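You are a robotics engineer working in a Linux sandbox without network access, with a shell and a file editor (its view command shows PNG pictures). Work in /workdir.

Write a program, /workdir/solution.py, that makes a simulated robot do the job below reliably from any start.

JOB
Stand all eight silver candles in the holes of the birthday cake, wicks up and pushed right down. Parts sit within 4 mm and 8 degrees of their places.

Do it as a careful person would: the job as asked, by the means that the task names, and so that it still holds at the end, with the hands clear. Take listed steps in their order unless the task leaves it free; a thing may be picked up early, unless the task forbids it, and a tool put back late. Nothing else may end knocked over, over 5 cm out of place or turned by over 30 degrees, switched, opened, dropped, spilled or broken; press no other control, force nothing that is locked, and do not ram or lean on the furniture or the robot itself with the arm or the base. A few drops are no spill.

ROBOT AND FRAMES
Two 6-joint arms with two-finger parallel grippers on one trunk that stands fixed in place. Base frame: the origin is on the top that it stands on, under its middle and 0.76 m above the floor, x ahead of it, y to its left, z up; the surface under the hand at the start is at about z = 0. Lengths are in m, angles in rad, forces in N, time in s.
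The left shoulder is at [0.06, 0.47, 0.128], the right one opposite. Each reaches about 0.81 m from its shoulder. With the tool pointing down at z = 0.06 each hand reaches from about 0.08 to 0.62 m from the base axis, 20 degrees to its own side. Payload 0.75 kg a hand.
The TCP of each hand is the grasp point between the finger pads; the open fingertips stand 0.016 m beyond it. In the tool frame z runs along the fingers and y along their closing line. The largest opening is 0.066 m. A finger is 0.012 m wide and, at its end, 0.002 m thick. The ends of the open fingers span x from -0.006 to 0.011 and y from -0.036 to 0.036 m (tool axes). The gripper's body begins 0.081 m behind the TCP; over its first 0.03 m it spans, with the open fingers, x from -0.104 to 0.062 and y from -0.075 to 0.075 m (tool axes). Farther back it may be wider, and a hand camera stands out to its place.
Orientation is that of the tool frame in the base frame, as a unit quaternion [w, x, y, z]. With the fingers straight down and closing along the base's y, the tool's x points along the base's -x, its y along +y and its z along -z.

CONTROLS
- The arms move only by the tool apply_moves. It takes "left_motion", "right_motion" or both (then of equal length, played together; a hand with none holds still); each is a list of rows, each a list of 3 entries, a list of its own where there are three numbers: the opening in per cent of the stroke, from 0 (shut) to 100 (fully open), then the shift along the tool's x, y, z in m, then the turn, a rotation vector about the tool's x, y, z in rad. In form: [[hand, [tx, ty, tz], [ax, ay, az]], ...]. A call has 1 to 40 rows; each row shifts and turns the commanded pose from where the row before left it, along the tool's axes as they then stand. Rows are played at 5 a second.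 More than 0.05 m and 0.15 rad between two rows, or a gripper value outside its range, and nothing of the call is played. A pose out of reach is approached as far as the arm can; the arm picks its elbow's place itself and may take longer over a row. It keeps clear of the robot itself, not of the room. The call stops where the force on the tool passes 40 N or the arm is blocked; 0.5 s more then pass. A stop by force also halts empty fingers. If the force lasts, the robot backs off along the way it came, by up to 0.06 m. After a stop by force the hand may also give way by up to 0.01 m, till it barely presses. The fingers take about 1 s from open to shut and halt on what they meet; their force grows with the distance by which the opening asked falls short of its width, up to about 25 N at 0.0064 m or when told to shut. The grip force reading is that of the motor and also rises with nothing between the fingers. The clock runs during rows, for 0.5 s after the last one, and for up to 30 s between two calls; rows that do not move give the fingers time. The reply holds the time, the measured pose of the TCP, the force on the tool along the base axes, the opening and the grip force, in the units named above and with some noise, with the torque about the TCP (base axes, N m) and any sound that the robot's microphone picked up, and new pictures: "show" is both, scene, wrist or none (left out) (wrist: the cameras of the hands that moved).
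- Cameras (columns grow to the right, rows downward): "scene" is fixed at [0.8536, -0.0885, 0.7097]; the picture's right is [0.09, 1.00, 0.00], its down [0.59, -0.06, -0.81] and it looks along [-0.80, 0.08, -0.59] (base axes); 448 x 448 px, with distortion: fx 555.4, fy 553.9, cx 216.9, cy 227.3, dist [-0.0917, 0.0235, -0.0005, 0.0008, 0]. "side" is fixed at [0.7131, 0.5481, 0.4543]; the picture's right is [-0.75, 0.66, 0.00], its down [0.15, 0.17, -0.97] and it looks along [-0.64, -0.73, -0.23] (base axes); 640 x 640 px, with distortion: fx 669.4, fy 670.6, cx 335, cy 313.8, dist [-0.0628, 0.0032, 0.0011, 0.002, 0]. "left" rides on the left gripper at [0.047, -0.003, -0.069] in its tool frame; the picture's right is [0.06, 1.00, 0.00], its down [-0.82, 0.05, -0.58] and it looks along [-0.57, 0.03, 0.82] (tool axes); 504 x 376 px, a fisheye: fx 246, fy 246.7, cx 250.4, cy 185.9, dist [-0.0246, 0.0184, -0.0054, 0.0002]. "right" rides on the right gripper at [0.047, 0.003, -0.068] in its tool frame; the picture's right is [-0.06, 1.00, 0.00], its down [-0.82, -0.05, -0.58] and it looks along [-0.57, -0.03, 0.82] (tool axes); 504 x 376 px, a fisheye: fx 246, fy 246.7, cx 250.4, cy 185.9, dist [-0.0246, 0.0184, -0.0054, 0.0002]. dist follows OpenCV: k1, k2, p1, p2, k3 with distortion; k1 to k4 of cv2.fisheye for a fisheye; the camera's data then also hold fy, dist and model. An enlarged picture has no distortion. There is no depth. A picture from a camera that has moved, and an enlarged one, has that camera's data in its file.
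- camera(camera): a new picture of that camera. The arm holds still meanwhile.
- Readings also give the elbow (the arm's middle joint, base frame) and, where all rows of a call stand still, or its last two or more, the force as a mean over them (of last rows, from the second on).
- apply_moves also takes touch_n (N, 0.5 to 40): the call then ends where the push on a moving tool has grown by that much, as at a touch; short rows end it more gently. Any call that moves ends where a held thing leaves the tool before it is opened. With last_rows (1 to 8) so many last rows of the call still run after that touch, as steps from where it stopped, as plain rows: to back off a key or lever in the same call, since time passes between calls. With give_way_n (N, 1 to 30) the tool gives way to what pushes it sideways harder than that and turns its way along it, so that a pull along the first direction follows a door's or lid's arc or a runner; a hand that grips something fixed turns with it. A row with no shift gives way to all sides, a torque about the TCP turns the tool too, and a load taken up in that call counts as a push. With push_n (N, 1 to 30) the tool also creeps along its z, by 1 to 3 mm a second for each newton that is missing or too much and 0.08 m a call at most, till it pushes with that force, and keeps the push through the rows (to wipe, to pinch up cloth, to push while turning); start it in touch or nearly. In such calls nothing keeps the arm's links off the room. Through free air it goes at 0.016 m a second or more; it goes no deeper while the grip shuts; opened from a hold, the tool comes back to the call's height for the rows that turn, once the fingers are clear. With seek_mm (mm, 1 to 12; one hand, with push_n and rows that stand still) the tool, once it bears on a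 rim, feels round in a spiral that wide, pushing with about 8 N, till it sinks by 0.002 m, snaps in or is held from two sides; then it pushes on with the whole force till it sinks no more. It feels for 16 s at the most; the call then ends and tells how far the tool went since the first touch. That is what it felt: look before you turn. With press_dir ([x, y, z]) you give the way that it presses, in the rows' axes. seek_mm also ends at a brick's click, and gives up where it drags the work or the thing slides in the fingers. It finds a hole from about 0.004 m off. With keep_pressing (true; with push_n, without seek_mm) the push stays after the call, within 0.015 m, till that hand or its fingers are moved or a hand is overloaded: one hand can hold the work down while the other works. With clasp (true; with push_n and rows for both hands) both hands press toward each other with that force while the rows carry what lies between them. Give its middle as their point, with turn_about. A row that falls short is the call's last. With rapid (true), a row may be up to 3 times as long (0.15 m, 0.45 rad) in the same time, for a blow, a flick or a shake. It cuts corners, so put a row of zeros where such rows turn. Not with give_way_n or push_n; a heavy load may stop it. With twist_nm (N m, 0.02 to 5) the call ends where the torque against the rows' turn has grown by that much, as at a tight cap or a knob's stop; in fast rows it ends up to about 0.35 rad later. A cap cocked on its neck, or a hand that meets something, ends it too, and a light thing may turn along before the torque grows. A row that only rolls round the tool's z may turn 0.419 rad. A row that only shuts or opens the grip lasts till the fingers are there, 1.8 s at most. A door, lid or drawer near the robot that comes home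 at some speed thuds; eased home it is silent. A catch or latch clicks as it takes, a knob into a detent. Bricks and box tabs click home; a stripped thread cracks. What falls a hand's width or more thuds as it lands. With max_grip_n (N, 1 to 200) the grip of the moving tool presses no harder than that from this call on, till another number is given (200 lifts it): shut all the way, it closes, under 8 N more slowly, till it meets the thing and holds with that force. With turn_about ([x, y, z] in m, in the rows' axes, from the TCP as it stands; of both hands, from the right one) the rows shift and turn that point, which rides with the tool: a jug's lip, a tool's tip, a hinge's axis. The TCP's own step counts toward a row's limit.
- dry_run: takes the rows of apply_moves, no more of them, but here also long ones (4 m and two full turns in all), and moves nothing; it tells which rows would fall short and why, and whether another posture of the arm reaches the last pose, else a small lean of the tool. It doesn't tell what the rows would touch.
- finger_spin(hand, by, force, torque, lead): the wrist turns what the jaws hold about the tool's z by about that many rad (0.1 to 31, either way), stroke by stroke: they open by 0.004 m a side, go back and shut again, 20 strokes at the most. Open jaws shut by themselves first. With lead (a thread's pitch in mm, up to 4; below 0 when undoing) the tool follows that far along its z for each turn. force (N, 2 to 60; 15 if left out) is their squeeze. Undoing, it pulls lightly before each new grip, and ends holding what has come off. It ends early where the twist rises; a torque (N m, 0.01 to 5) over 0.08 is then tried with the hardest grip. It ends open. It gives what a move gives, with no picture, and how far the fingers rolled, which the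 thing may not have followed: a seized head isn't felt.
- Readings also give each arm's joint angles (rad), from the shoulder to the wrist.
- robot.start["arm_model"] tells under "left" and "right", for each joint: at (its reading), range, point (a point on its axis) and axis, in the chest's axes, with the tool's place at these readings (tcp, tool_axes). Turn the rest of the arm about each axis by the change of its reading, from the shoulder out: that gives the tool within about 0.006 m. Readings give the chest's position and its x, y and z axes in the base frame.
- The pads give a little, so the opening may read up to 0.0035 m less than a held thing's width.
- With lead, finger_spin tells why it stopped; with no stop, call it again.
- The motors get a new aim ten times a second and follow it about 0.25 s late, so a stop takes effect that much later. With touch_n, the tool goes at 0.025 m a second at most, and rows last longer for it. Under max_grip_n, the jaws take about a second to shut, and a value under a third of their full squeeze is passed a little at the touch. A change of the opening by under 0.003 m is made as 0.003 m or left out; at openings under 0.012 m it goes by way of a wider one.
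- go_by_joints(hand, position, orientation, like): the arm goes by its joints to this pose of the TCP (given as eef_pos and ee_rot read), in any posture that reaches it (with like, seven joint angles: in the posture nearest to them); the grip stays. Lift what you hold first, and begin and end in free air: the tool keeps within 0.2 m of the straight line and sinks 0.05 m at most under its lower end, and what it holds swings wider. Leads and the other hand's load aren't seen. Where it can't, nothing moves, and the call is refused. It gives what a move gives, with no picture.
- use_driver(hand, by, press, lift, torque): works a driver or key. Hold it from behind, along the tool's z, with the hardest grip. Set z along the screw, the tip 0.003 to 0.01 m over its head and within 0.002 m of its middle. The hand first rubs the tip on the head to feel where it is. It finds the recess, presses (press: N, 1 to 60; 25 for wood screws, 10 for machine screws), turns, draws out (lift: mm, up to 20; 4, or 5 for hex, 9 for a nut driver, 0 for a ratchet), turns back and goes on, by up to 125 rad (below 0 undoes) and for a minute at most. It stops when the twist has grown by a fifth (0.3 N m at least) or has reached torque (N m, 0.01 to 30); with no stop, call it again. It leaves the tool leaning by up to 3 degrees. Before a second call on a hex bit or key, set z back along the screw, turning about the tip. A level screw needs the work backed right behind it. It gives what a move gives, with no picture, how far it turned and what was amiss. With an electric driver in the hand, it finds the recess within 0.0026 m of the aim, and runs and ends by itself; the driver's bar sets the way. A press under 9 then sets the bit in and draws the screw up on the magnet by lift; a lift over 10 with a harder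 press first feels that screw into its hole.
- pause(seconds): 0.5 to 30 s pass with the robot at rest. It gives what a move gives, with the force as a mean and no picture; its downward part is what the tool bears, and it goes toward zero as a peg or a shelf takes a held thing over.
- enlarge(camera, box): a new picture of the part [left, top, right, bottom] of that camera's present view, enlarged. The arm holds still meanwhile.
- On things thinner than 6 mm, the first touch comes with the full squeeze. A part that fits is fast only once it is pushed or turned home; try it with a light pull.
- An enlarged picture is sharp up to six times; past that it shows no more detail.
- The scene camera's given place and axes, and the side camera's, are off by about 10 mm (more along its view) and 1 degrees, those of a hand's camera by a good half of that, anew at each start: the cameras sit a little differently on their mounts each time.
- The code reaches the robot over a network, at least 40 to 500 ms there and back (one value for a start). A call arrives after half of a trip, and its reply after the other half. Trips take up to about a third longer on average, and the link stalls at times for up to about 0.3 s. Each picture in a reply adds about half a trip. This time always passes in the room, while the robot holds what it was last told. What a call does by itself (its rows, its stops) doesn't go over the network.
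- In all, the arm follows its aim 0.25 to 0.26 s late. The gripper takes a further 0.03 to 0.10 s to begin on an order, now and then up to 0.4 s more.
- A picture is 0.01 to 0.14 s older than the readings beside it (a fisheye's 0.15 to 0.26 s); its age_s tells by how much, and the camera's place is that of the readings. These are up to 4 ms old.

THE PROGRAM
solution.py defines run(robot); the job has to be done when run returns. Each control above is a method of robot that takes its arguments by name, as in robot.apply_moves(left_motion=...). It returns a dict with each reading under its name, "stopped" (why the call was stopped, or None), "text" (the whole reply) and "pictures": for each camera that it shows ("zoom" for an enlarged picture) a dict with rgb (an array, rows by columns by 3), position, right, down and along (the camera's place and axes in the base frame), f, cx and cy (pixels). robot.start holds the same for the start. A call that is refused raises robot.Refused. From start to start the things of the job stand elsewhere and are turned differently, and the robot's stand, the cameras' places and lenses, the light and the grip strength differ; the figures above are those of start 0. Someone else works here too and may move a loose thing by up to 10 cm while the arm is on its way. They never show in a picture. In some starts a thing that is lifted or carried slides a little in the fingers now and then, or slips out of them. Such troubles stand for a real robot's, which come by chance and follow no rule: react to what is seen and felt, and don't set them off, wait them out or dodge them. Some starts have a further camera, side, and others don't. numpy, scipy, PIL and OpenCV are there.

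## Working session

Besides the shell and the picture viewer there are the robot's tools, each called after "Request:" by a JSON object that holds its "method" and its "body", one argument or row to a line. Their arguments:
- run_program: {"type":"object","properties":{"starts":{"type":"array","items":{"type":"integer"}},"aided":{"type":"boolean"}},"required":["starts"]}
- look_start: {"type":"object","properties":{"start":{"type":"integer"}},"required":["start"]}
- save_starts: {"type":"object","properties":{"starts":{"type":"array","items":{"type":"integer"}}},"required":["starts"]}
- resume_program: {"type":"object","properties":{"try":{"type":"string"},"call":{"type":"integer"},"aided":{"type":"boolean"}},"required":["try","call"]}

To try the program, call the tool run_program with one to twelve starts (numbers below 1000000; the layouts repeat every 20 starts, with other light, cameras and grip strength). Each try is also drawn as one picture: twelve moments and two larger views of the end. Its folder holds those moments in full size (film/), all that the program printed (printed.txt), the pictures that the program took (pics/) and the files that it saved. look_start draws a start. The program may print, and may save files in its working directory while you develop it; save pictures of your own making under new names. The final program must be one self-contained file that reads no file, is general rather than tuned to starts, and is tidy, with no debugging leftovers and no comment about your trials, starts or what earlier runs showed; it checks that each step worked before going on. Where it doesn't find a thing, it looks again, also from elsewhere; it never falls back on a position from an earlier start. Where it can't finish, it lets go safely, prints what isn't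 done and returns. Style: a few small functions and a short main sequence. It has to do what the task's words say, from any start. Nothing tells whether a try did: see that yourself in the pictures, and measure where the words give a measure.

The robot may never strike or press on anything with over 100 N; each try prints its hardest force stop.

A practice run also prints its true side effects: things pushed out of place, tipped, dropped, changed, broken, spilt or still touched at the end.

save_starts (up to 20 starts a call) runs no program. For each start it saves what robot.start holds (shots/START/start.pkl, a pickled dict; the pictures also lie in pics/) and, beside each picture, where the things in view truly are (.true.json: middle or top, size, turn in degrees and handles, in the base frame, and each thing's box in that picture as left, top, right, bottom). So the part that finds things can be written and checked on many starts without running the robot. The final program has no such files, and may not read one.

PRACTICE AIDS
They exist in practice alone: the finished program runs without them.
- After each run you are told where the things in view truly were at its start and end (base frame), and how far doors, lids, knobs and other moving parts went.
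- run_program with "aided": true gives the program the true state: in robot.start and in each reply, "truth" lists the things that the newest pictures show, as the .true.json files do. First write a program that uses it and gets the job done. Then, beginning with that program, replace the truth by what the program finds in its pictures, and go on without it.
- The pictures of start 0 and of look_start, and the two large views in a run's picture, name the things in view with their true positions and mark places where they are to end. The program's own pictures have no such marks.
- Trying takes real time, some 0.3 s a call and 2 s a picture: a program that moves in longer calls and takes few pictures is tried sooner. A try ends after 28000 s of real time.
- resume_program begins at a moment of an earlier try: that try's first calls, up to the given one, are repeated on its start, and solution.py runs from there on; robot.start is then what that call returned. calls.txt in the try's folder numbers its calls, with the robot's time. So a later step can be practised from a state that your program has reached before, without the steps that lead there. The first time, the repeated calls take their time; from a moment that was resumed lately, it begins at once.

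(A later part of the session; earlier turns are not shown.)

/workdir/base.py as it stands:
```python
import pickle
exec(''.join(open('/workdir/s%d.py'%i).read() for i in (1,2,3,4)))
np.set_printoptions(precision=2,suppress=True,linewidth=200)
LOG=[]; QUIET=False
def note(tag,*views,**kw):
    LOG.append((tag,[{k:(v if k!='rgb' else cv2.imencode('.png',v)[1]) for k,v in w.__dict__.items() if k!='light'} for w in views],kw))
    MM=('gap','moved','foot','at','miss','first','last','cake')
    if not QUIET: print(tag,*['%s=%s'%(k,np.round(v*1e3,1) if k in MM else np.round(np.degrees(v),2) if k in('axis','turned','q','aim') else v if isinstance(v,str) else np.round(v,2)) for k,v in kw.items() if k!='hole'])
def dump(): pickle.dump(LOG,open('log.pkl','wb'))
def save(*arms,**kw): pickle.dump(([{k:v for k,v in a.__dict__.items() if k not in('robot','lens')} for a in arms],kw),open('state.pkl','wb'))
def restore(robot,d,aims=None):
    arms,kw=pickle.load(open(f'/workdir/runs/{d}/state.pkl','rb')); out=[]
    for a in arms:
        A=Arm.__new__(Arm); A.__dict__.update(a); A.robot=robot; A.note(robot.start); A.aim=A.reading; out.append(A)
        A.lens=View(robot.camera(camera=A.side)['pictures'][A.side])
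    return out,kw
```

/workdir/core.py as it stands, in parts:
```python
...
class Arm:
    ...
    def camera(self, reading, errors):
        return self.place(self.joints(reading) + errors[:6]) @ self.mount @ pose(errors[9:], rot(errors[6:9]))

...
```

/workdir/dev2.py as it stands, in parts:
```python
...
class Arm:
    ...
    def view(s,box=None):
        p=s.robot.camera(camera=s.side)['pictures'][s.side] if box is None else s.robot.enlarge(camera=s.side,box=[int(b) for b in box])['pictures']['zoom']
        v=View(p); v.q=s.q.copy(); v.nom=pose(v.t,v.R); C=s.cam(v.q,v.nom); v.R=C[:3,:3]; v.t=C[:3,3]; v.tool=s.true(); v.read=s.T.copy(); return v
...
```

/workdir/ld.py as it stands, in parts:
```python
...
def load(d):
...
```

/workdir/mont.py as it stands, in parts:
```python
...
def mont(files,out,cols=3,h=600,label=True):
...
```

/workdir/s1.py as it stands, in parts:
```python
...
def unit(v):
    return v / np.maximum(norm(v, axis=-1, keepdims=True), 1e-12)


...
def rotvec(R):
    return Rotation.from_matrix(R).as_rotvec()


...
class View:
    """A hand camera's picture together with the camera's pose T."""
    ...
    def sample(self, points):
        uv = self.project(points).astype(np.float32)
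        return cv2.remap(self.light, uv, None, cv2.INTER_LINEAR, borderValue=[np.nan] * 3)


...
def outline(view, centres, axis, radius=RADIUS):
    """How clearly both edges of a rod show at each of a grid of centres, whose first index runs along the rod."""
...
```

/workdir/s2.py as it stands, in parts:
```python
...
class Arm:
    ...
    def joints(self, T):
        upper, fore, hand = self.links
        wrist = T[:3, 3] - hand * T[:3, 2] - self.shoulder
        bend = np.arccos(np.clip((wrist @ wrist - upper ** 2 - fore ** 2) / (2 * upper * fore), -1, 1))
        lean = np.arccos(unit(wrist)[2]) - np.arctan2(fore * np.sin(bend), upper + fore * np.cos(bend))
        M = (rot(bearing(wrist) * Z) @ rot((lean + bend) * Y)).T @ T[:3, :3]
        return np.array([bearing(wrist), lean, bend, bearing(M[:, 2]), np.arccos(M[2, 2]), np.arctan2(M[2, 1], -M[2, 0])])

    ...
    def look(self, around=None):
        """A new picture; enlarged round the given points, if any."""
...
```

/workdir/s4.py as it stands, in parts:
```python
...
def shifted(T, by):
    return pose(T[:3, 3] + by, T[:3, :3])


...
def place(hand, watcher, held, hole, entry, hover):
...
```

```bash
cd /workdir && head -34 runs/018_start20/printed.txt | cut -c1-170
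```

```text
links [0.31 0.3  0.2 ] heading 16.0 q [ 59.56  21.84  72.71 -47.94  49.24  63.45]
0.0 err [-1.07  0.07  0.65] moved [-0.55  1.44 -3.92  4.63  3.85 -5.33] lag [-0.19  0.07 -0.01  0.22 -0.2   0.22]
2.5 err [ 3.06  2.21 -8.32] moved [-1.21  0.04  1.03  1.47 -2.56  0.94] lag [-0.03 -1.15  0.37  0.29 -0.01  0.13]
5.0 err [ 0.23 -0.73 -0.72] moved [-0.71 -2.19  1.4   1.57 -1.41  0.59] lag [-0.02 -1.28  0.52  0.31 -0.39 -0.08]
7.5 err [-0.37  0.41 -0.1 ] moved [-0.72 -1.09  1.18  1.43 -2.14  0.27] lag [-0.16 -1.4   0.67  0.46 -0.62 -0.16]
10.0 err [ 0.24 -0.28  1.25] moved [-1.19 -1.39  1.55  1.98 -2.66  0.21] lag [ 0.   -1.14  0.46  0.27 -0.24 -0.13]
12.5 err [ 0.06  0.32 -0.4 ] moved [-0.6  -0.6   0.87  1.17 -1.51  0.36] lag [-0.15 -1.28  0.57  0.63 -0.41 -0.23]
15.0 err [0.16 0.62 0.16] moved [-1.07 -1.05  1.25  2.11 -2.31  0.4 ] lag [-0.16 -1.33  0.61  0.69 -0.36 -0.61]
17.5 err [-0.05 -0.04  0.32] moved [-0.87 -1.03  1.32  1.72 -2.16 -0.47] lag [-0.23 -1.27  0.53  0.94 -0.26 -0.51]
20.0 err [ 0.25 -0.16  0.92] moved [-1.23 -0.93  1.13  2.85 -2.21 -0.23] lag [-0.01 -1.16  0.51  0.38 -0.08 -0.31]
17.5 err [-1.95 -3.56  1.27] moved [ 0.85 -0.02 -0.03 -2.12  1.61  0.08] lag [ 0.29 -0.15 -0.66 -0.1   0.62 -0.05]
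15.0 err [-1.11  0.08  5.05] moved [ 1.3   1.48 -2.55 -2.17  2.94  0.07] lag [ 0.23  0.29 -0.49 -0.32  0.49  0.12]
12.5 err [ 0.95 -0.11 -0.32] moved [ 0.78  1.63 -1.34 -1.9   2.24  0.01] lag [ 0.31  0.06 -0.16 -0.45  0.21  0.17]
10.0 err [-0.05 -0.27 -0.06] moved [ 1.12  0.66 -0.59 -2.46  1.67  0.29] lag [ 0.18  0.17 -0.44  0.17  0.33 -0.31]
7.5 err [-0.91 -0.3   0.13] moved [ 0.74  0.96 -1.3  -0.74  2.05 -1.19] lag [ 0.19  0.34 -0.6  -0.11  0.44  0.08]
5.0 err [ 0.38 -0.05 -0.02] moved [ 0.86  1.29 -1.42 -1.87  2.17  0.16] lag [ 0.23  0.29 -0.53 -0.09  0.37 -0.1 ]
2.5 err [0.14 0.15 0.14] moved [ 0.96  1.09 -1.15 -1.74  2.01 -0.3 ] lag [ 0.16  0.24 -0.48  0.15  0.27 -0.45]
0.0 err [-0.22 -0.06 -0.14] moved [ 0.63  1.04 -1.17 -0.71  1.74 -1.38] lag [ 0.29  0.28 -0.44 -0.37  0.35  0.04]
2.5 err [ 1.04  3.32 -1.98] moved [-0.3   0.08 -0.12  0.54 -0.85  0.84] lag [-0.1  -0.89  0.9   0.04 -0.65  0.23]
5.0 err [ 0.84  0.88 -5.4 ] moved [-1.35 -1.82  2.78  1.92 -3.41  0.82] lag [ 0.   -1.34  0.63  0.05 -0.2   0.08]
7.5 err [-0.64 -0.61  0.28] moved [-0.66 -1.55  0.88  1.52 -1.29 -0.03] lag [-0.11 -1.3   0.67  0.11 -0.48  0.35]
10.0 err [0.1  0.72 0.55] moved [-0.99 -0.99  1.2   1.63 -2.4   1.02] lag [-0.12 -1.29  0.7   0.18 -0.39 -0.07]
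12.5 err [-0.41  0.27  0.07] moved [-0.92 -1.06  1.31  1.94 -2.16 -0.51] lag [-0.11 -1.23  0.61  0.02 -0.2   0.24]
15.0 err [-0.18 -0.92  0.13] moved [-0.9  -1.09  1.41  1.35 -2.07  0.5 ] lag [-0.13 -1.02  0.3   0.32 -0.04  0.17]
17.5 err [0.06 0.48 0.34] moved [-0.92 -0.63  0.7   2.21 -1.81  0.09] lag [-0.17 -1.11  0.48  0.32 -0.19  0.03]
20.0 err [-0.04  0.04  0.32] moved [-0.84 -0.86  1.12  1.71 -1.82  0.15] lag [-0.31 -1.21  0.73  0.64 -0.65 -0.41]
17.5 err [-0.01 -2.36  1.75] moved [ 0.23 -0.02  0.02 -0.88  0.57 -0.49] lag [ 0.26 -0.41 -0.22 -0.19  0.45 -0.21]
15.0 err [-0.28 -1.93  3.76] moved [ 1.45  1.07 -1.76 -3.    2.96  0.08] lag [ 0.31  0.23 -0.61  0.06  0.71 -0.11]
12.5 err [-0.21 -0.37  0.43] moved [ 1.08  1.66 -1.82 -1.69  2.8   0.03] lag [ 0.2   0.17 -0.38  0.18  0.25 -0.16]
10.0 err [ 0.14  0.22 -0.01] moved [ 0.81  0.96 -0.97 -1.64  1.56 -0.26] lag [ 0.2   0.14 -0.37  0.23  0.29 -0.19]
7.5 err [-1.05  0.69  0.21] moved [ 0.86  0.99 -1.31 -1.05  2.2  -0.33] lag [ 0.22  0.15 -0.23 -0.31  0.17 -0.2 ]
5.0 err [ 0.82 -0.19  0.13] moved [ 0.93  1.25 -1.28 -2.29  2.09 -0.7 ] lag [ 0.19 -0.02  0.01 -0.12 -0.02  0.09]
2.5 err [-0.4  -0.03 -0.16] moved [ 0.84  0.61 -0.31 -1.64  1.18  0.25] lag [ 0.18  0.31 -0.62  0.18  0.57 -0.35]
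0.0 err [0.21 0.37 0.06] moved [ 0.84  1.82 -2.48 -0.86  3.13 -1.47] lag [ 0.16 -0.07  0.07 -0.12 -0.04  0.14]
```

```bash
cd /workdir && cat > flow.py <<'E'
from base import *
import base
def run(robot):
    (hand,watcher),kw=restore(robot,'014_start20')
    np.set_printoptions(precision=3,suppress=True,linewidth=200)
    for k in range(8):
        r=robot.pause(seconds=0.5); hand.note(r)
        print((np.array(r['right_eef_pos'])*1e3),np.degrees(hand.joints(hand.reading)),np.degrees(r['right_joint angles']))
    print(r['right_eef_pos'],r['right_ee_rot'],r['right_joint angles'],r['right_elbow'])
    for k in range(3):
        hand.look(); print(hand.reading[:3,3]*1e3,np.degrees(hand.joints(hand.reading)))
E
```

```text
(no output)
```

Request:
{"method": "resume_program", "body": {
  "try": "014_start20",
  "call": 88,
  "aided": true
}}

```text
start 20: the program ran to its end; ended at 182 s after 13 calls; force stops 0; side effects: candle is still touched; picture: runs/019_start20/film.png
truly, at the start (base frame, m): silver birthday candle middle [0.203, 0.124, 0.072], turned 179.0 degrees; silver birthday candle middle [0.202, 0.082, 0.072], turned 179.0 degrees; silver birthday candle middle [0.202, 0.04, 0.072], turned 179.0 degrees; silver birthday candle middle [0.201, -0.002, 0.072], turned 179.0 degrees; silver birthday candle middle [0.2, -0.044, 0.072], turned 179.0 degrees; silver birthday candle middle [0.199, -0.086, 0.072], turned 179.0 degrees; silver birthday candle middle [0.199, -0.128, 0.072], turned 179.0 degrees; silver birthday candle middle [0.198, -0.17, 0.072], turned 179.0 degrees; pearl cake pick middle [0.496, -0.138, 0.242], turned -90.0 degrees; pearl cake pick middle [0.496, 0.01, 0.237], turned 90.0 degrees; chocolate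 birthday cake middle [0.47, -0.07, 0.157], turned 0.0 degrees; pearl cake pick middle [0.561, -0.066, 0.252], turned 0.0 degrees; greeting card middle [0.501, 0.52, 0.074], turned -85.0 degrees; black mobile phone middle [0.29, 0.44, 0.005], turned -80.0 degrees; phone side button middle [0.324, 0.408, 0.005], slid to -0.0 (shut 0.0, open 0.001); glass cake stand middle [0.47, -0.07, 0.053], turned 180.0 degrees
truly, at the end (base frame, m): silver birthday candle middle [0.203, 0.124, 0.072], turned 179.0 degrees; silver birthday candle middle [0.202, 0.082, 0.072], turned 179.0 degrees; silver birthday candle middle [0.202, 0.04, 0.072], turned 179.0 degrees; silver birthday candle middle [0.201, -0.002, 0.072], turned 179.0 degrees; silver birthday candle middle [0.2, -0.044, 0.072], turned 179.0 degrees; silver birthday candle middle [0.199, -0.086, 0.072], turned 179.0 degrees; silver birthday candle middle [0.199, -0.128, 0.072], turned 179.0 degrees; silver birthday candle middle [0.427, -0.069, 0.274], turned 179.0 degrees; pearl cake pick middle [0.496, -0.138, 0.242], turned -90.0 degrees; pearl cake pick middle [0.496, 0.01, 0.237], turned 90.0 degrees; chocolate birthday cake middle [0.47, -0.07, 0.157], turned 0.0 degrees; pearl cake pick middle [0.561, -0.066, 0.252], turned 0.0 degrees; glass cake stand middle [0.47, -0.07, 0.053], turned 180.0 degrees; wooden candle block middle [0.201, -0.023, 0.016], turned -91.0 degrees; lighter safety slide middle [0.285, -0.28, 0.011], slid to -0.0 (shut 0.0, open 0.008); red candle lighter middle [0.305, -0.304, 0.011], turned 20.0 degrees
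truly, parts that move: phone side button slides from 0 (shut) to 1 (open) mm: -0 at the start, -0 to -0 on the way, -0 at the end; lighter safety slide slides from 0 (shut) to 8 (open) mm: -0 at the start, -0 to -0 on the way, -0 at the end
[427.8 -65.6 276.8] [ 59.574  21.999  72.432 -47.777  49.489  63.356] [ 59.588  10.714   0.     83.709 -47.727  49.504  63.312]
[427.9 -65.5 276.9] [ 59.569  22.024  72.378 -47.756  49.505  63.324] [ 59.588  10.714   0.     83.709 -47.727  49.504  63.312]
[428.  -65.4 276.9] [ 59.511  21.978  72.446 -47.657  49.307  63.193] [ 59.588  10.714   0.     83.709 -47.785  49.504  63.312]
[428.1 -65.4 276.9] [ 59.499  21.988  72.432 -47.649  49.301  63.178] [ 59.588  10.714   0.     83.709 -47.785  49.504  63.312]
[428.1 -65.3 276.9] [ 59.506  22.005  72.409 -47.648  49.311  63.178] [ 59.588  10.772   0.     83.595 -47.785  49.504  63.312]
[428.2 -65.3 276.9] [ 59.494  22.015  72.395 -47.64   49.304  63.164] [ 59.588  10.772   0.     83.595 -47.785  49.389  63.312]
[428.3 -65.3 277. ] [ 59.513  21.991  72.494 -47.882  49.204  63.352] [ 59.588  10.772   0.     83.595 -47.785  49.389  63.312]
[428.3 -65.3 277. ] [ 59.513  21.991  72.494 -47.882  49.204  63.352] [ 59.588  10.772   0.     83.595 -47.785  49.389  63.312]
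[0.4283, -0.0653, 0.277] [0.465, -0.127, 0.873, 0.071] [1.04, 0.188, 0.0, 1.459, -0.834, 0.862, 1.105] [0.118, -0.3709, 0.412]
[427.8   -65.628 276.848] [ 59.564  21.904  72.647 -47.979  49.228  63.463]
[427.799 -65.625 276.852] [ 59.564  21.903  72.648 -47.983  49.227  63.462]
[427.898 -65.621 276.852] [ 59.552  21.913  72.635 -47.973  49.218  63.445]
```

```bash
cd /workdir && cat > flow.py <<'E'
from base import *
import base
def run(robot):
    (hand,watcher),kw=restore(robot,'014_start20')
    np.set_printoptions(precision=3,suppress=True,linewidth=200)
    for k in range(4):
        hand.look(); print('look ',hand.reading[:3,3]*1e3,np.degrees(hand.joints(hand.reading)))
        r=robot.pause(seconds=1.0); hand.note(r)
        print('pause',(np.array(r['right_eef_pos'])*1e3),np.degrees(hand.joints(hand.reading)),np.degrees(r['right_joint angles']))
    r=robot.camera(camera='right'); print(r.keys()); print({k:v for k,v in r['pictures']['right'].items() if k!='rgb'}); print(r['text'][:600])
    print(hand.mount)
    for k in range(3):
        hand.go(shifted(hand.aim,0.01*Z)); robot.pause(seconds=3); r=robot.pause(seconds=1.0); hand.note(r); a=hand.reading
        hand.look(); d=inv(a)@hand.reading; print(d[:3,3]*1e3,np.degrees(rotvec(d[:3,:3])))
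E
```

```text
(no output)
```

Request:
{"method": "resume_program", "body": {
  "try": "014_start20",
  "call": 88,
  "aided": true
}}

```text
start 20: the program ran to its end; ended at 200 s after 23 calls; force stops 0; side effects: candle is still touched; picture: runs/020_start20/film.png
truly, at the start (base frame, m): silver birthday candle middle [0.203, 0.124, 0.072], turned 179.0 degrees; silver birthday candle middle [0.202, 0.082, 0.072], turned 179.0 degrees; silver birthday candle middle [0.202, 0.04, 0.072], turned 179.0 degrees; silver birthday candle middle [0.201, -0.002, 0.072], turned 179.0 degrees; silver birthday candle middle [0.2, -0.044, 0.072], turned 179.0 degrees; silver birthday candle middle [0.199, -0.086, 0.072], turned 179.0 degrees; silver birthday candle middle [0.199, -0.128, 0.072], turned 179.0 degrees; silver birthday candle middle [0.198, -0.17, 0.072], turned 179.0 degrees; pearl cake pick middle [0.496, -0.138, 0.242], turned -90.0 degrees; pearl cake pick middle [0.496, 0.01, 0.237], turned 90.0 degrees; chocolate birthday cake middle [0.47, -0.07, 0.157], turned 0.0 degrees; pearl cake pick middle [0.561, -0.066, 0.252], turned 0.0 degrees; greeting card middle [0.501, 0.52, 0.074], turned -85.0 degrees; black mobile phone middle [0.29, 0.44, 0.005], turned -80.0 degrees; phone side button middle [0.324, 0.408, 0.005], slid to -0.0 (shut 0.0, open 0.001); glass cake stand middle [0.47, -0.07, 0.053], turned 180.0 degrees
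truly, at the end (base frame, m): silver birthday candle middle [0.203, 0.124, 0.072], turned 179.0 degrees; silver birthday candle middle [0.202, 0.082, 0.072], turned 179.0 degrees; silver birthday candle middle [0.202, 0.04, 0.072], turned 179.0 degrees; silver birthday candle middle [0.201, -0.002, 0.072], turned 179.0 degrees; silver birthday candle middle [0.2, -0.044, 0.072], turned 179.0 degrees; silver birthday candle middle [0.199, -0.086, 0.072], turned 179.0 degrees; silver birthday candle middle [0.199, -0.128, 0.072], turned 179.0 degrees; silver birthday candle middle [0.433, -0.068, 0.312], turned 179.0 degrees; pearl cake pick middle [0.496, -0.138, 0.242], turned -90.0 degrees; pearl cake pick middle [0.496, 0.01, 0.237], turned 90.0 degrees; pearl cake pick middle [0.561, -0.066, 0.252], turned 0.0 degrees; chocolate birthday cake middle [0.47, -0.07, 0.157], turned 0.0 degrees; glass cake stand middle [0.47, -0.07, 0.053], turned 180.0 degrees; wooden candle block middle [0.201, -0.023, 0.016], turned -91.0 degrees; lighter safety slide middle [0.285, -0.28, 0.011], slid to -0.0 (shut 0.0, open 0.008); lighter trigger middle [0.289, -0.314, 0.011], slid to -0.0 (shut 0.0, open 0.007)
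truly, parts that move: phone side button slides from 0 (shut) to 1 (open) mm: -0 at the start, -0 to -0 on the way, -0 at the end; lighter safety slide slides from 0 (shut) to 8 (open) mm: -0 at the start, -0 to -0 on the way, -0 at the end; lighter trigger slides from 0 (shut) to 7 (open) mm: -0 at the start, -0 to -0 on the way, -0 at the end
look  [427.313 -66.172 276.855] [ 59.58   21.789  72.768 -47.93   49.286  63.465]
pause [427.9 -65.5 276.9] [ 59.569  22.024  72.378 -47.756  49.505  63.324] [ 59.588  10.714   0.     83.709 -47.727  49.504  63.312]
look  [427.508 -66.056 276.986] [ 59.565  21.815  72.719 -47.925  49.269  63.438]
pause [428.  -65.4 276.9] [ 59.511  21.978  72.446 -47.657  49.307  63.193] [ 59.588  10.714   0.     83.709 -47.785  49.504  63.312]
look  [427.605 -65.844 276.912] [ 59.568  21.854  72.69  -47.949  49.249  63.459]
pause [428.1 -65.3 276.9] [ 59.506  22.005  72.409 -47.648  49.311  63.178] [ 59.588  10.772   0.     83.595 -47.785  49.504  63.312]
look  [427.702 -65.832 276.929] [ 59.557  21.859  72.687 -47.955  49.228  63.453]
pause [428.3 -65.3 276.8] [ 59.513  21.994  72.528 -47.906  49.18   63.388] [ 59.588  10.772   0.     83.595 -47.785  49.389  63.312]
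dict_keys(['stopped', 'text', 'taken', 'truth', 'pictures'])
{'position': array([ 0.348, -0.087,  0.276]), 'right': array([-0.254,  0.966,  0.054]), 'down': array([-0.005, -0.057,  0.998]), 'along': array([0.967, 0.253, 0.019]), 'f': 246.0, 'cx': 250.4, 'cy': 185.9, 'fy': 246.7, 'dist': array([-0.025,  0.018, -0.005,  0.   ]), 'model': 'fisheye', 'age_s': 0.241}
taken
[[-0.06  -0.818 -0.573  0.047]
 [ 0.998 -0.048 -0.036  0.002]
 [ 0.001 -0.574  0.819 -0.068]
 [ 0.     0.     0.     1.   ]]
[ 0.337 -0.054 -0.31 ] [-0.019 -0.161 -0.03 ]
[-0.048 -0.06  -0.251] [-0.001 -0.136 -0.067]
[ 0.051 -0.168  0.031] [-0.087 -0.014 -0.05 ]
```

```bash
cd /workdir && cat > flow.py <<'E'
from base import *
import base
def run(robot):
    (hand,watcher),kw=restore(robot,'014_start20')
    rng=np.random.default_rng(0); T0=shifted(hand.aim,0.008*Z); out=[]
    for k in range(24):
        hand.go(shifted(T0,rng.uniform(-.005,.005,3))); A=hand.reading
        r=robot.pause(seconds=0.5); hand.note(r); B=hand.reading
        c=robot.camera(camera='right'); C=View(c['pictures']['right']).T@inv(hand.mount)
        tr=[t for t in c['truth'] if 'silver' in t['name'] and t['centre'][2]>.2]
        r2=robot.pause(seconds=0.5); hand.note(r2)
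        out.append((A,B,C,hand.reading,r['right_joint angles'],r2['right_joint angles'],tr[0]['centre'] if tr else None,hand.aim,r['right_elbow']))
    pickle.dump(out,open('out.pkl','wb'))
E
```

```text
(no output)
```

Request:
{"method": "resume_program", "body": {
  "try": "014_start20",
  "call": 88,
  "aided": true
}}

```text
start 20: the program ran to its end; ended at 264 s after 98 calls; force stops 0; side effects: candle is still touched; picture: runs/021_start20/film.png
truly, at the start (base frame, m): silver birthday candle middle [0.203, 0.124, 0.072], turned 179.0 degrees; silver birthday candle middle [0.202, 0.082, 0.072], turned 179.0 degrees; silver birthday candle middle [0.202, 0.04, 0.072], turned 179.0 degrees; silver birthday candle middle [0.201, -0.002, 0.072], turned 179.0 degrees; silver birthday candle middle [0.2, -0.044, 0.072], turned 179.0 degrees; silver birthday candle middle [0.199, -0.086, 0.072], turned 179.0 degrees; silver birthday candle middle [0.199, -0.128, 0.072], turned 179.0 degrees; silver birthday candle middle [0.198, -0.17, 0.072], turned 179.0 degrees; pearl cake pick middle [0.496, -0.138, 0.242], turned -90.0 degrees; pearl cake pick middle [0.496, 0.01, 0.237], turned 90.0 degrees; chocolate birthday cake middle [0.47, -0.07, 0.157], turned 0.0 degrees; pearl cake pick middle [0.561, -0.066, 0.252], turned 0.0 degrees; greeting card middle [0.501, 0.52, 0.074], turned -85.0 degrees; black mobile phone middle [0.29, 0.44, 0.005], turned -80.0 degrees; phone side button middle [0.324, 0.408, 0.005], slid to -0.0 (shut 0.0, open 0.001); glass cake stand middle [0.47, -0.07, 0.053], turned 180.0 degrees
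truly, at the end (base frame, m): silver birthday candle middle [0.203, 0.124, 0.072], turned 179.0 degrees; silver birthday candle middle [0.202, 0.082, 0.072], turned 179.0 degrees; silver birthday candle middle [0.202, 0.04, 0.072], turned 179.0 degrees; silver birthday candle middle [0.201, -0.002, 0.072], turned 179.0 degrees; silver birthday candle middle [0.2, -0.044, 0.072], turned 179.0 degrees; silver birthday candle middle [0.199, -0.086, 0.072], turned 179.0 degrees; silver birthday candle middle [0.199, -0.128, 0.072], turned 179.0 degrees; silver birthday candle middle [0.425, -0.067, 0.285], turned 179.0 degrees; pearl cake pick middle [0.496, -0.138, 0.242], turned -90.0 degrees; pearl cake pick middle [0.496, 0.01, 0.237], turned 90.0 degrees; pearl cake pick middle [0.561, -0.066, 0.252], turned 0.0 degrees; chocolate birthday cake middle [0.47, -0.07, 0.157], turned 0.0 degrees; glass cake stand middle [0.47, -0.07, 0.053], turned 180.0 degrees; wooden candle block middle [0.201, -0.023, 0.016], turned -91.0 degrees; lighter safety slide middle [0.285, -0.28, 0.011], slid to -0.0 (shut 0.0, open 0.008); red candle lighter middle [0.305, -0.304, 0.011], turned 20.0 degrees
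truly, parts that move: phone side button slides from 0 (shut) to 1 (open) mm: -0 at the start, -0 to -0 on the way, -0 at the end; lighter safety slide slides from 0 (shut) to 8 (open) mm: -0 at the start, -0 to -0 on the way, -0 at the end
```

```bash
cd /workdir && cat > t14.py <<'E'
from base import *
out=pickle.load(open('runs/021_start20/out.pkl','rb'))
arms,kw=pickle.load(open('runs/014_start20/state.pkl','rb')); H=Arm.__new__(Arm); H.__dict__.update(arms[0])
out=[o for o in out if o[6] is not None]; print(len(out),out[0][6])
tr=np.array([o[6] for o in out])
def fk(j): j=np.array(j); e=np.radians(11.28); return H.place(np.array([j[0],j[1]+e,j[3]-e,j[4],j[5],j[6]]))
def true(R): return (H.base@H.place(H.joints(R)+H.offsets))[:3,3]
for name,f in (('move',lambda o:o[0]),('pause',lambda o:o[1]),('cam',lambda o:o[2]),('pause2',lambda o:o[3]),('joints',lambda o:fk(o[4])),('aim',lambda o:o[7])):
    d=(np.array([true(f(o)) for o in out])-tr)*1e3
    print(name,'mean',d.mean(0),'sd',d.std(0))
    if name in('pause','cam','joints'): print((d-d.mean(0)).T)
E
python t14.py
```

```text
24 [0.43, -0.072, 0.275]
move mean [-0.57  3.66 -1.05] sd [0.44 0.34 0.5 ]
pause mean [-0.51  3.68 -0.87] sd [0.36 0.31 0.34]
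[[-0.29 -0.61  0.1  -0.18  0.3   0.09 -0.09 -0.11  0.38 -0.52 -0.3  -0.39 -0.22 -0.01 -0.3   0.48 -0.23  0.31  0.29 -0.38  0.51  0.2   0.1   0.88]
 [-0.03 -0.   -0.51 -0.14 -0.45 -0.27  0.39 -0.28  0.3  -0.08 -0.46 -0.46  0.25  0.25 -0.06  0.16 -0.02 -0.25  0.42 -0.17  0.61  0.14  0.27  0.38]
 [ 0.53 -0.33 -0.01  0.09 -0.08 -0.21  0.41 -0.5   0.2   0.09 -0.29 -0.29 -0.23  0.4  -0.29  0.12  0.28 -0.42 -0.39  0.42  0.22 -0.58  0.48  0.38]]
cam mean [-0.85  3.36 -0.84] sd [0.35 0.31 0.36]
[[-0.11 -0.66  0.1  -0.35  0.23 -0.03 -0.3  -0.18  0.25 -0.41 -0.02 -0.14 -0.09  0.07 -0.46  0.53 -0.24  0.42  0.26 -0.34  0.36  0.09  0.05  0.97]
 [ 0.   -0.02 -0.4  -0.37 -0.61 -0.27  0.24 -0.27  0.31 -0.08 -0.43 -0.45  0.32  0.2   0.13  0.15  0.04 -0.11  0.22 -0.03  0.58 -0.02  0.44  0.43]
 [ 0.45 -0.44 -0.06  0.05 -0.12 -0.15  0.22 -0.45  0.27  0.15 -0.13 -0.11 -0.31  0.36 -0.44  0.12  0.37 -0.52 -0.43  0.4   0.08 -0.56  0.71  0.51]]
pause2 mean [-0.49  3.71 -0.71] sd [0.36 0.31 0.46]
joints mean [-0.47  3.72 -0.89] sd [0.4  0.36 0.55]
[[ 0.21 -0.33 -0.02 -0.41  0.2  -0.15 -0.46 -0.28  0.51 -0.3  -0.13 -0.26 -0.38  0.37 -0.07  0.13 -0.57  0.28  0.   -0.49  0.3   0.16  0.47  1.22]
 [-0.17 -0.27 -0.45 -0.16 -0.45 -0.51  0.6  -0.21 -0.04  0.05 -0.24 -0.47 -0.1   0.28 -0.46  0.45  0.01  0.2   0.73  0.55  0.42  0.17  0.06  0.01]
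 [ 0.51 -0.41  0.05 -0.05  0.13 -0.01  0.82 -0.87 -0.25  0.36  0.37 -0.47 -0.59  0.81 -0.78 -0.84  0.85 -1.    0.26  0.43  0.5  -0.3   0.36  0.12]]
aim mean [-1.99  3.    2.47] sd [0.98 1.38 3.05]
```

```bash
cd /workdir && cat t12.py t13.py t11.py ld.py; python - <<'E'
from ld import *
L=load('017_start20')
print([ (i,t) for i,(t,v,k) in enumerate(L)][:30], len(L))
E
```

```text
from base import *; from ld import load; from mont import mont; import sys
L=load(sys.argv[1]); ims=[]; last=None
for t,V,k in L:
    if t=='track' and k['side']=='right': last=V[0]
    if t=='measure':
        v=last; f=k['foot']+k['hole']; a=k['axis']; s=unit(np.cross(f-v.T[:3,3],a)); g=np.mgrid[145:75:-0.2,-7:7:0.2]*0.001
        im=(np.nan_to_num(v.sample(f+g[0][...,None]*a+g[1][...,None]*s))**2*255).clip(0,255).astype(np.uint8)[...,::-1].copy()
        for z in (0,117,127): cv2.line(im,(0,int((145-z)*5)),(15,int((145-z)*5)),(0,255,0),1)
        ims.append(im)
mont(ims,"viz/a.png",len(ims),330)
from base import *; from ld import load; import sys
L=load(sys.argv[1])
for t,V,k in L:
    if t=='track' and k['side']=='right': last=V[0]
    if t=='measure': print(np.array(find_top(last,k['foot']+k['hole'],k['axis']))*[1e3,1],end=' ')
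from base import *; from ld import load; from mont import mont; import sys
L=load(sys.argv[1]); M=[(v,k) for t,v,k in L if t=='measure']; ims=[]
M=[M[i] for i in eval(sys.argv[2])]
for j in (0,1):
  for V,k in M:
    v=V[j]; h=k['hole']
    e=unit(h-v.T[:3,3]); s=unit(np.cross(e,Z)); u=np.cross(s,e); g=np.mgrid[-140:70,-90:90]*0.0001
    im=(np.nan_to_num(v.sample(h-g[0][...,None]*u+g[1][...,None]*s))**2*255*1.5).clip(0,255).astype(np.uint8)[...,::-1].copy()
    c=0.00275*level(np.linspace(0,6.28,16))
    for p in c: cv2.circle(im,(int(90+p@s*1e4),int(140-p@u*1e4)),1,(255,255,0),-1)
    for p in c+k['foot']: x=unit(h+p-v.T[:3,3]); x=x*norm(h-v.T[:3,3])/(x@e); cv2.circle(im,(int(90+x@s*1e4),int(140-x@u*1e4)),1,(0,255,0),-1)
    ims.append(im)
mont(ims,'viz/a.png',len(M),min(300,int(1500/len(M)*21/18)))
import pickle,cv2,numpy as np
_g={}; exec(open('/workdir/s1.py').read(),_g); View=_g['View']
def load(d):
    out=[]
    for tag,vs,kw in pickle.load(open(f'/workdir/runs/{d}/log.pkl','rb')):
        V=[]
        for s in vs:
            v=View.__new__(View); v.__dict__.update(s); v.rgb=cv2.imdecode(s['rgb'],1); v.light=np.sqrt(v.rgb.astype(np.float32)/255); V.append(v)
        out.append((tag,V,kw))
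    return out
[(0, 'track'), (1, 'track'), (2, 'measure'), (3, 'track'), (4, 'track'), (5, 'measure'), (6, 'track'), (7, 'track'), (8, 'measure'), (9, 'track'), (10, 'track'), (11, 'measure'), (12, 'track'), (13, 'track'), (14, 'measure'), (15, 'track'), (16, 'track'), (17, 'measure'), (18, 'track'), (19, 'track'), (20, 'measure'), (21, 'track'), (22, 'track'), (23, 'measure'), (24, 'track'), (25, 'track'), (26, 'measure'), (27, 'track'), (28, 'track'), (29, 'measure')] 69
```

```bash
cd /workdir && cat > t15.py <<'E'
from base import *; from ld import load; from mont import mont; import sys
L=load(sys.argv[1]); ims=[]
T=[v[0] for t,v,k in L if t=='track']; M=[v for t,v,k in L if t=='measure']
i=int(sys.argv[2])
for v in (T[2*i],T[2*i+1],*M[i]): ims.append(v.rgb[...,::-1].copy())
mont(ims,'viz/a.png',2,520)
E
python t15.py 017_start20 2
```

```text
(no output)
```

View /workdir/viz/a.png

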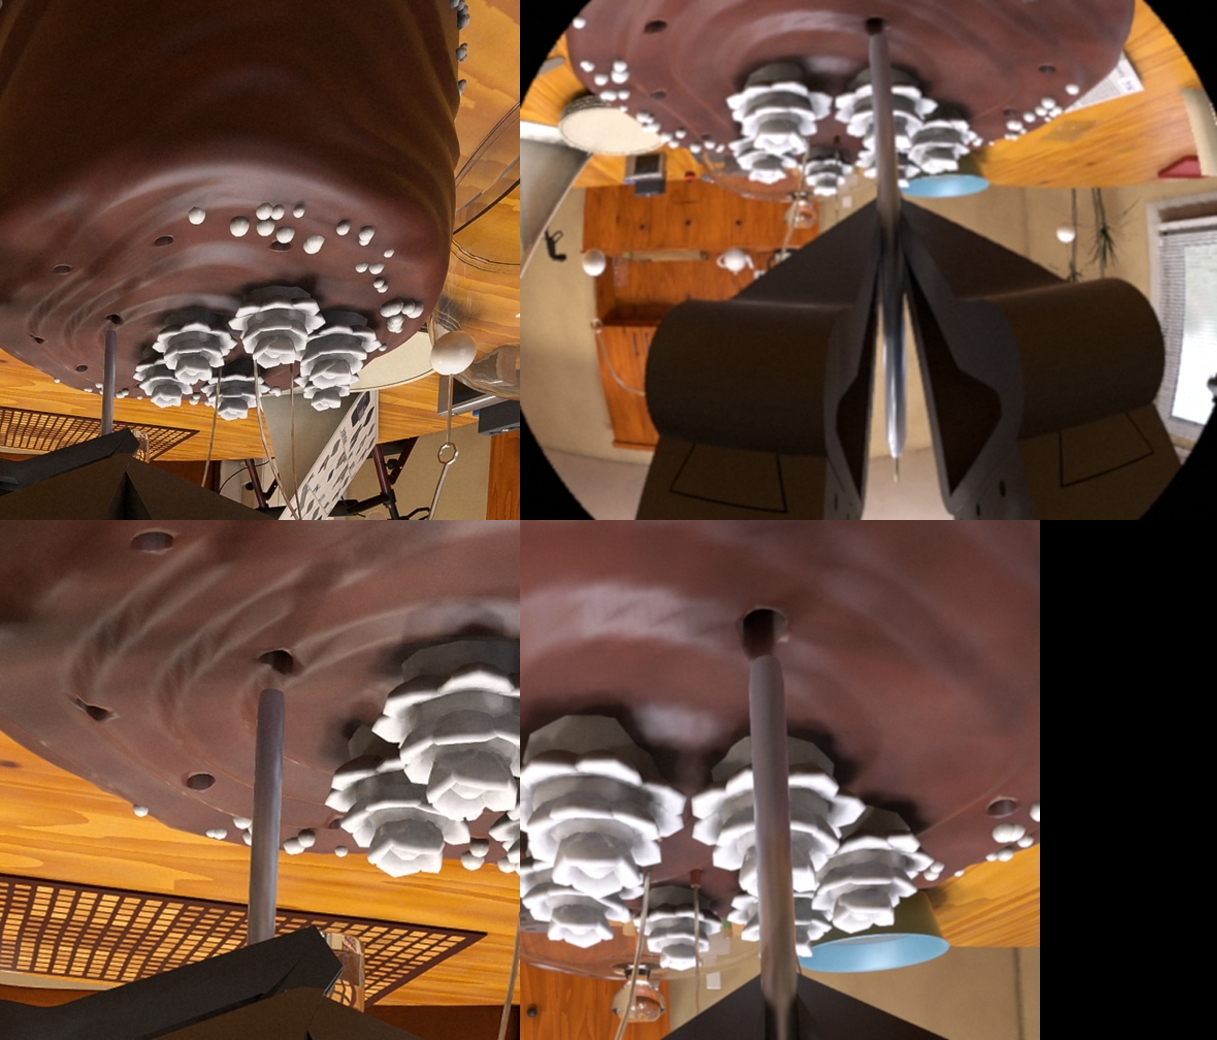

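```bash
cd /workdir && cat > t16.py <<'E'
from base import *; from ld import load; from mont import mont; import sys
def foot_profile(view, foot, axis, along):
    side = unit(np.cross(axis, foot - view.T[:3, 3]))
    arc = np.linspace(-0.9, 0.9, 7)[:, None]
    rim = foot + along[:, None, None] * axis + 0.0023 * (np.sin(arc) * side + np.cos(arc) * np.cross(axis, side))
    step = np.nan_to_num(view.sample(rim + 0.0005 * axis) - view.sample(rim - 0.0005 * axis)).mean(1)
    end = np.maximum(step @ [-0.5, 0.3, 1], 0) + 0.3 * norm(step, axis=1)
    sides = outline(view, foot + along[:, None, None] * axis, axis)[:, 0]
    ends = ndimage.correlate1d(sides, np.sign(np.arange(-40, 41)) / 40)
    return end / (end + 0.08), ends
if __name__=='__main__':
  L=load(sys.argv[1]); ims=[]; along=np.arange(-0.025,0.025,0.0002)
  for t,V,k in L:
    if t=='measure':
        f=k['foot']+k['hole']; a=k['axis']; P=[foot_profile(v,f,a,along) for v in V]
        S=[e+2*s for e,s in P]; best=(S[0]+S[1]).argmax()
        print('%5.1f'%(k['foot'][2]*1e3),[round(along[s.argmax()]*1e3,1) for s in S],'%.1f z=%.1f'%(along[best]*1e3,(k['foot'][2]+along[best])*1e3),np.round([p[i][best] for p in P for i in (0,1)],2))
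        for v in V:
            s=unit(np.cross(f-v.T[:3,3],a)); g=np.mgrid[20:-20:-0.2,-6:6:0.2]*0.001
            im=(np.nan_to_num(v.sample(f+g[0][...,None]*a+g[1][...,None]*s))**2*255*1.4).clip(0,255).astype(np.uint8)[...,::-1].copy()
            z=along[best]*1e3; cv2.line(im,(0,int((20-z)*5)),(12,int((20-z)*5)),(0,255,0),1); ims.append(im)
  mont(ims[0::2]+ims[1::2],"viz/a.png",len(ims)//2,220)
E
python t16.py 017_start20
```

```text
 19.7 [np.float64(-1.2), np.float64(-1.6)] -1.4 z=18.3 [0.43 0.53 0.67 0.5 ]
 19.6 [np.float64(-1.2), np.float64(-1.4)] -1.4 z=18.2 [0.4  0.48 0.7  0.32]
  8.1 [np.float64(-1.2), np.float64(-1.8)] -1.6 z=6.5 [0.31 0.28 0.67 0.33]
  4.3 [np.float64(-3.8), np.float64(-3.6)] -3.6 z=0.7 [0.48 0.35 0.67 0.49]
  6.7 [np.float64(-5.4), np.float64(-2.0)] -1.6 z=5.1 [0.37 0.39 0.79 0.2 ]
  3.2 [np.float64(-2.0), np.float64(-3.0)] -3.4 z=-0.2 [0.36 0.34 0.63 0.47]
  8.7 [np.float64(-2.0), np.float64(-2.4)] -2.0 z=6.7 [0.39 0.4  0.64 0.29]
  4.2 [np.float64(-0.4), np.float64(-3.2)] -3.2 z=1.0 [0.18 0.35 0.66 0.46]
  6.9 [np.float64(-5.0), np.float64(-2.0)] -1.8 z=5.1 [0.34 0.41 0.65 0.18]
  8.5 [np.float64(-10.4), np.float64(-10.0)] -10.2 z=-1.7 [0.42 0.5  0.58 0.34]
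  7.9 [np.float64(-10.4), np.float64(-9.6)] -10.6 z=-2.7 [0.53 0.53 0.46 0.13]
  5.0 [np.float64(-6.8), np.float64(-7.8)] -6.8 z=-1.8 [0.61 0.44 0.38 0.23]
  8.0 [np.float64(-10.2), np.float64(-9.8)] -8.8 z=-0.8 [0.5  0.43 0.5  0.3 ]
 -2.0 [np.float64(0.6), np.float64(0.6)] 0.6 z=-1.4 [0.58 0.47 0.7  0.26]
 10.5 [np.float64(-12.4), np.float64(-12.0)] -12.0 z=-1.5 [0.33 0.45 0.65 0.21]
-13.8 [np.float64(11.8), np.float64(10.8)] 11.8 z=-2.0 [0.52 0.51 0.53 0.26]
  8.1 [np.float64(-0.4), np.float64(-2.4)] -0.4 z=7.7 [0.38 0.45 0.19 0.34]
 -1.8 [np.float64(0.6), np.float64(0.2)] 0.4 z=-1.4 [0.5  0.47 0.61 0.42]
 -5.1 [np.float64(3.8), np.float64(3.4)] 3.6 z=-1.5 [0.51 0.45 0.6  0.36]
  6.5 [np.float64(-4.2), np.float64(-1.4)] -1.0 z=5.5 [0.28 0.42 0.49 0.37]
  1.5 [np.float64(-0.6), np.float64(-0.6)] -0.6 z=0.9 [0.35 0.35 0.55 0.27]
 19.3 [np.float64(-12.2), np.float64(-15.2)] -12.0 z=7.3 [0.31 0.43 0.2  0.27]
 -0.7 [np.float64(-1.0), np.float64(-1.6)] -1.0 z=-1.7 [ 0.58 -0.    0.87  0.28]
```

View /workdir/viz/a.png

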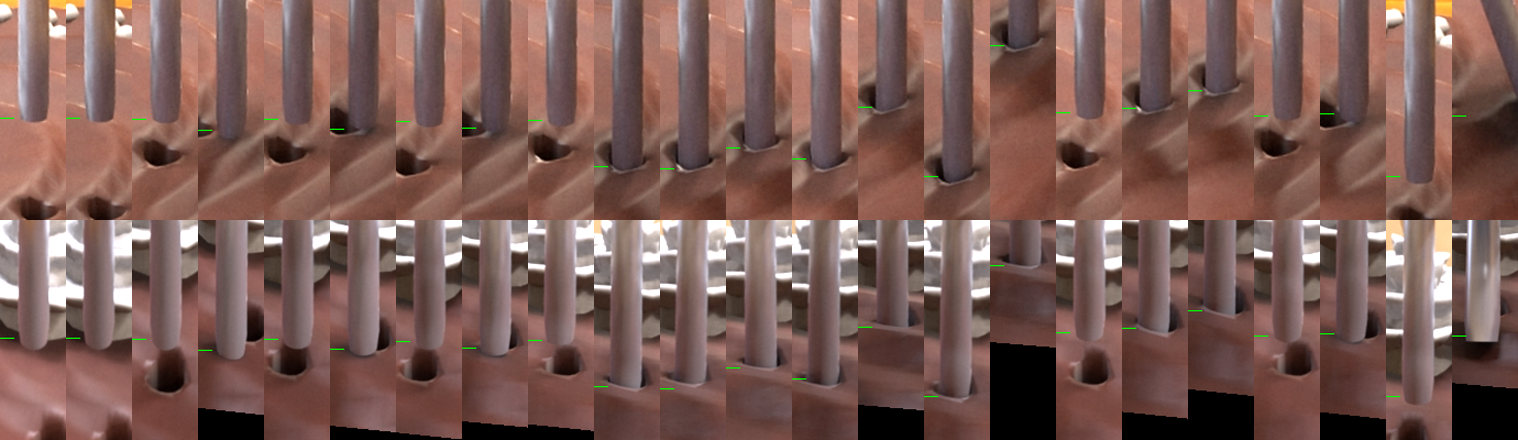

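```bash
cd /workdir && cat > t12.py <<'E'
from base import *; from ld import load; from mont import mont; import sys
L=load(sys.argv[1]); ims=[]; last=None; M=[]
for t,V,k in L:
    if t=='track' and k['side']=='right': last=V[0]
    if t=='measure': M.append((last,k))
for i in eval(sys.argv[2]):
        v,k=M[i]; f=k['foot']+k['hole']; a=k['axis']; s=unit(np.cross(f-v.T[:3,3],a)); g=np.mgrid[140:90:-0.1,-7:7:0.1]*0.001
        im=(np.nan_to_num(v.sample(f+g[0][...,None]*a+g[1][...,None]*s))**2*255).clip(0,255).astype(np.uint8)[...,::-1].copy()
        for z in (100,110,120,130): cv2.line(im,(0,int((140-z)*10)),(15,int((140-z)*10)),(0,255,0),1)
        ims.append(im)
mont(ims,"viz/a.png",len(ims),500)
E
python t12.py 017_start20 "(0,2,3,5,9,10,13,15,17,21)"
```

```text
(no output)
```

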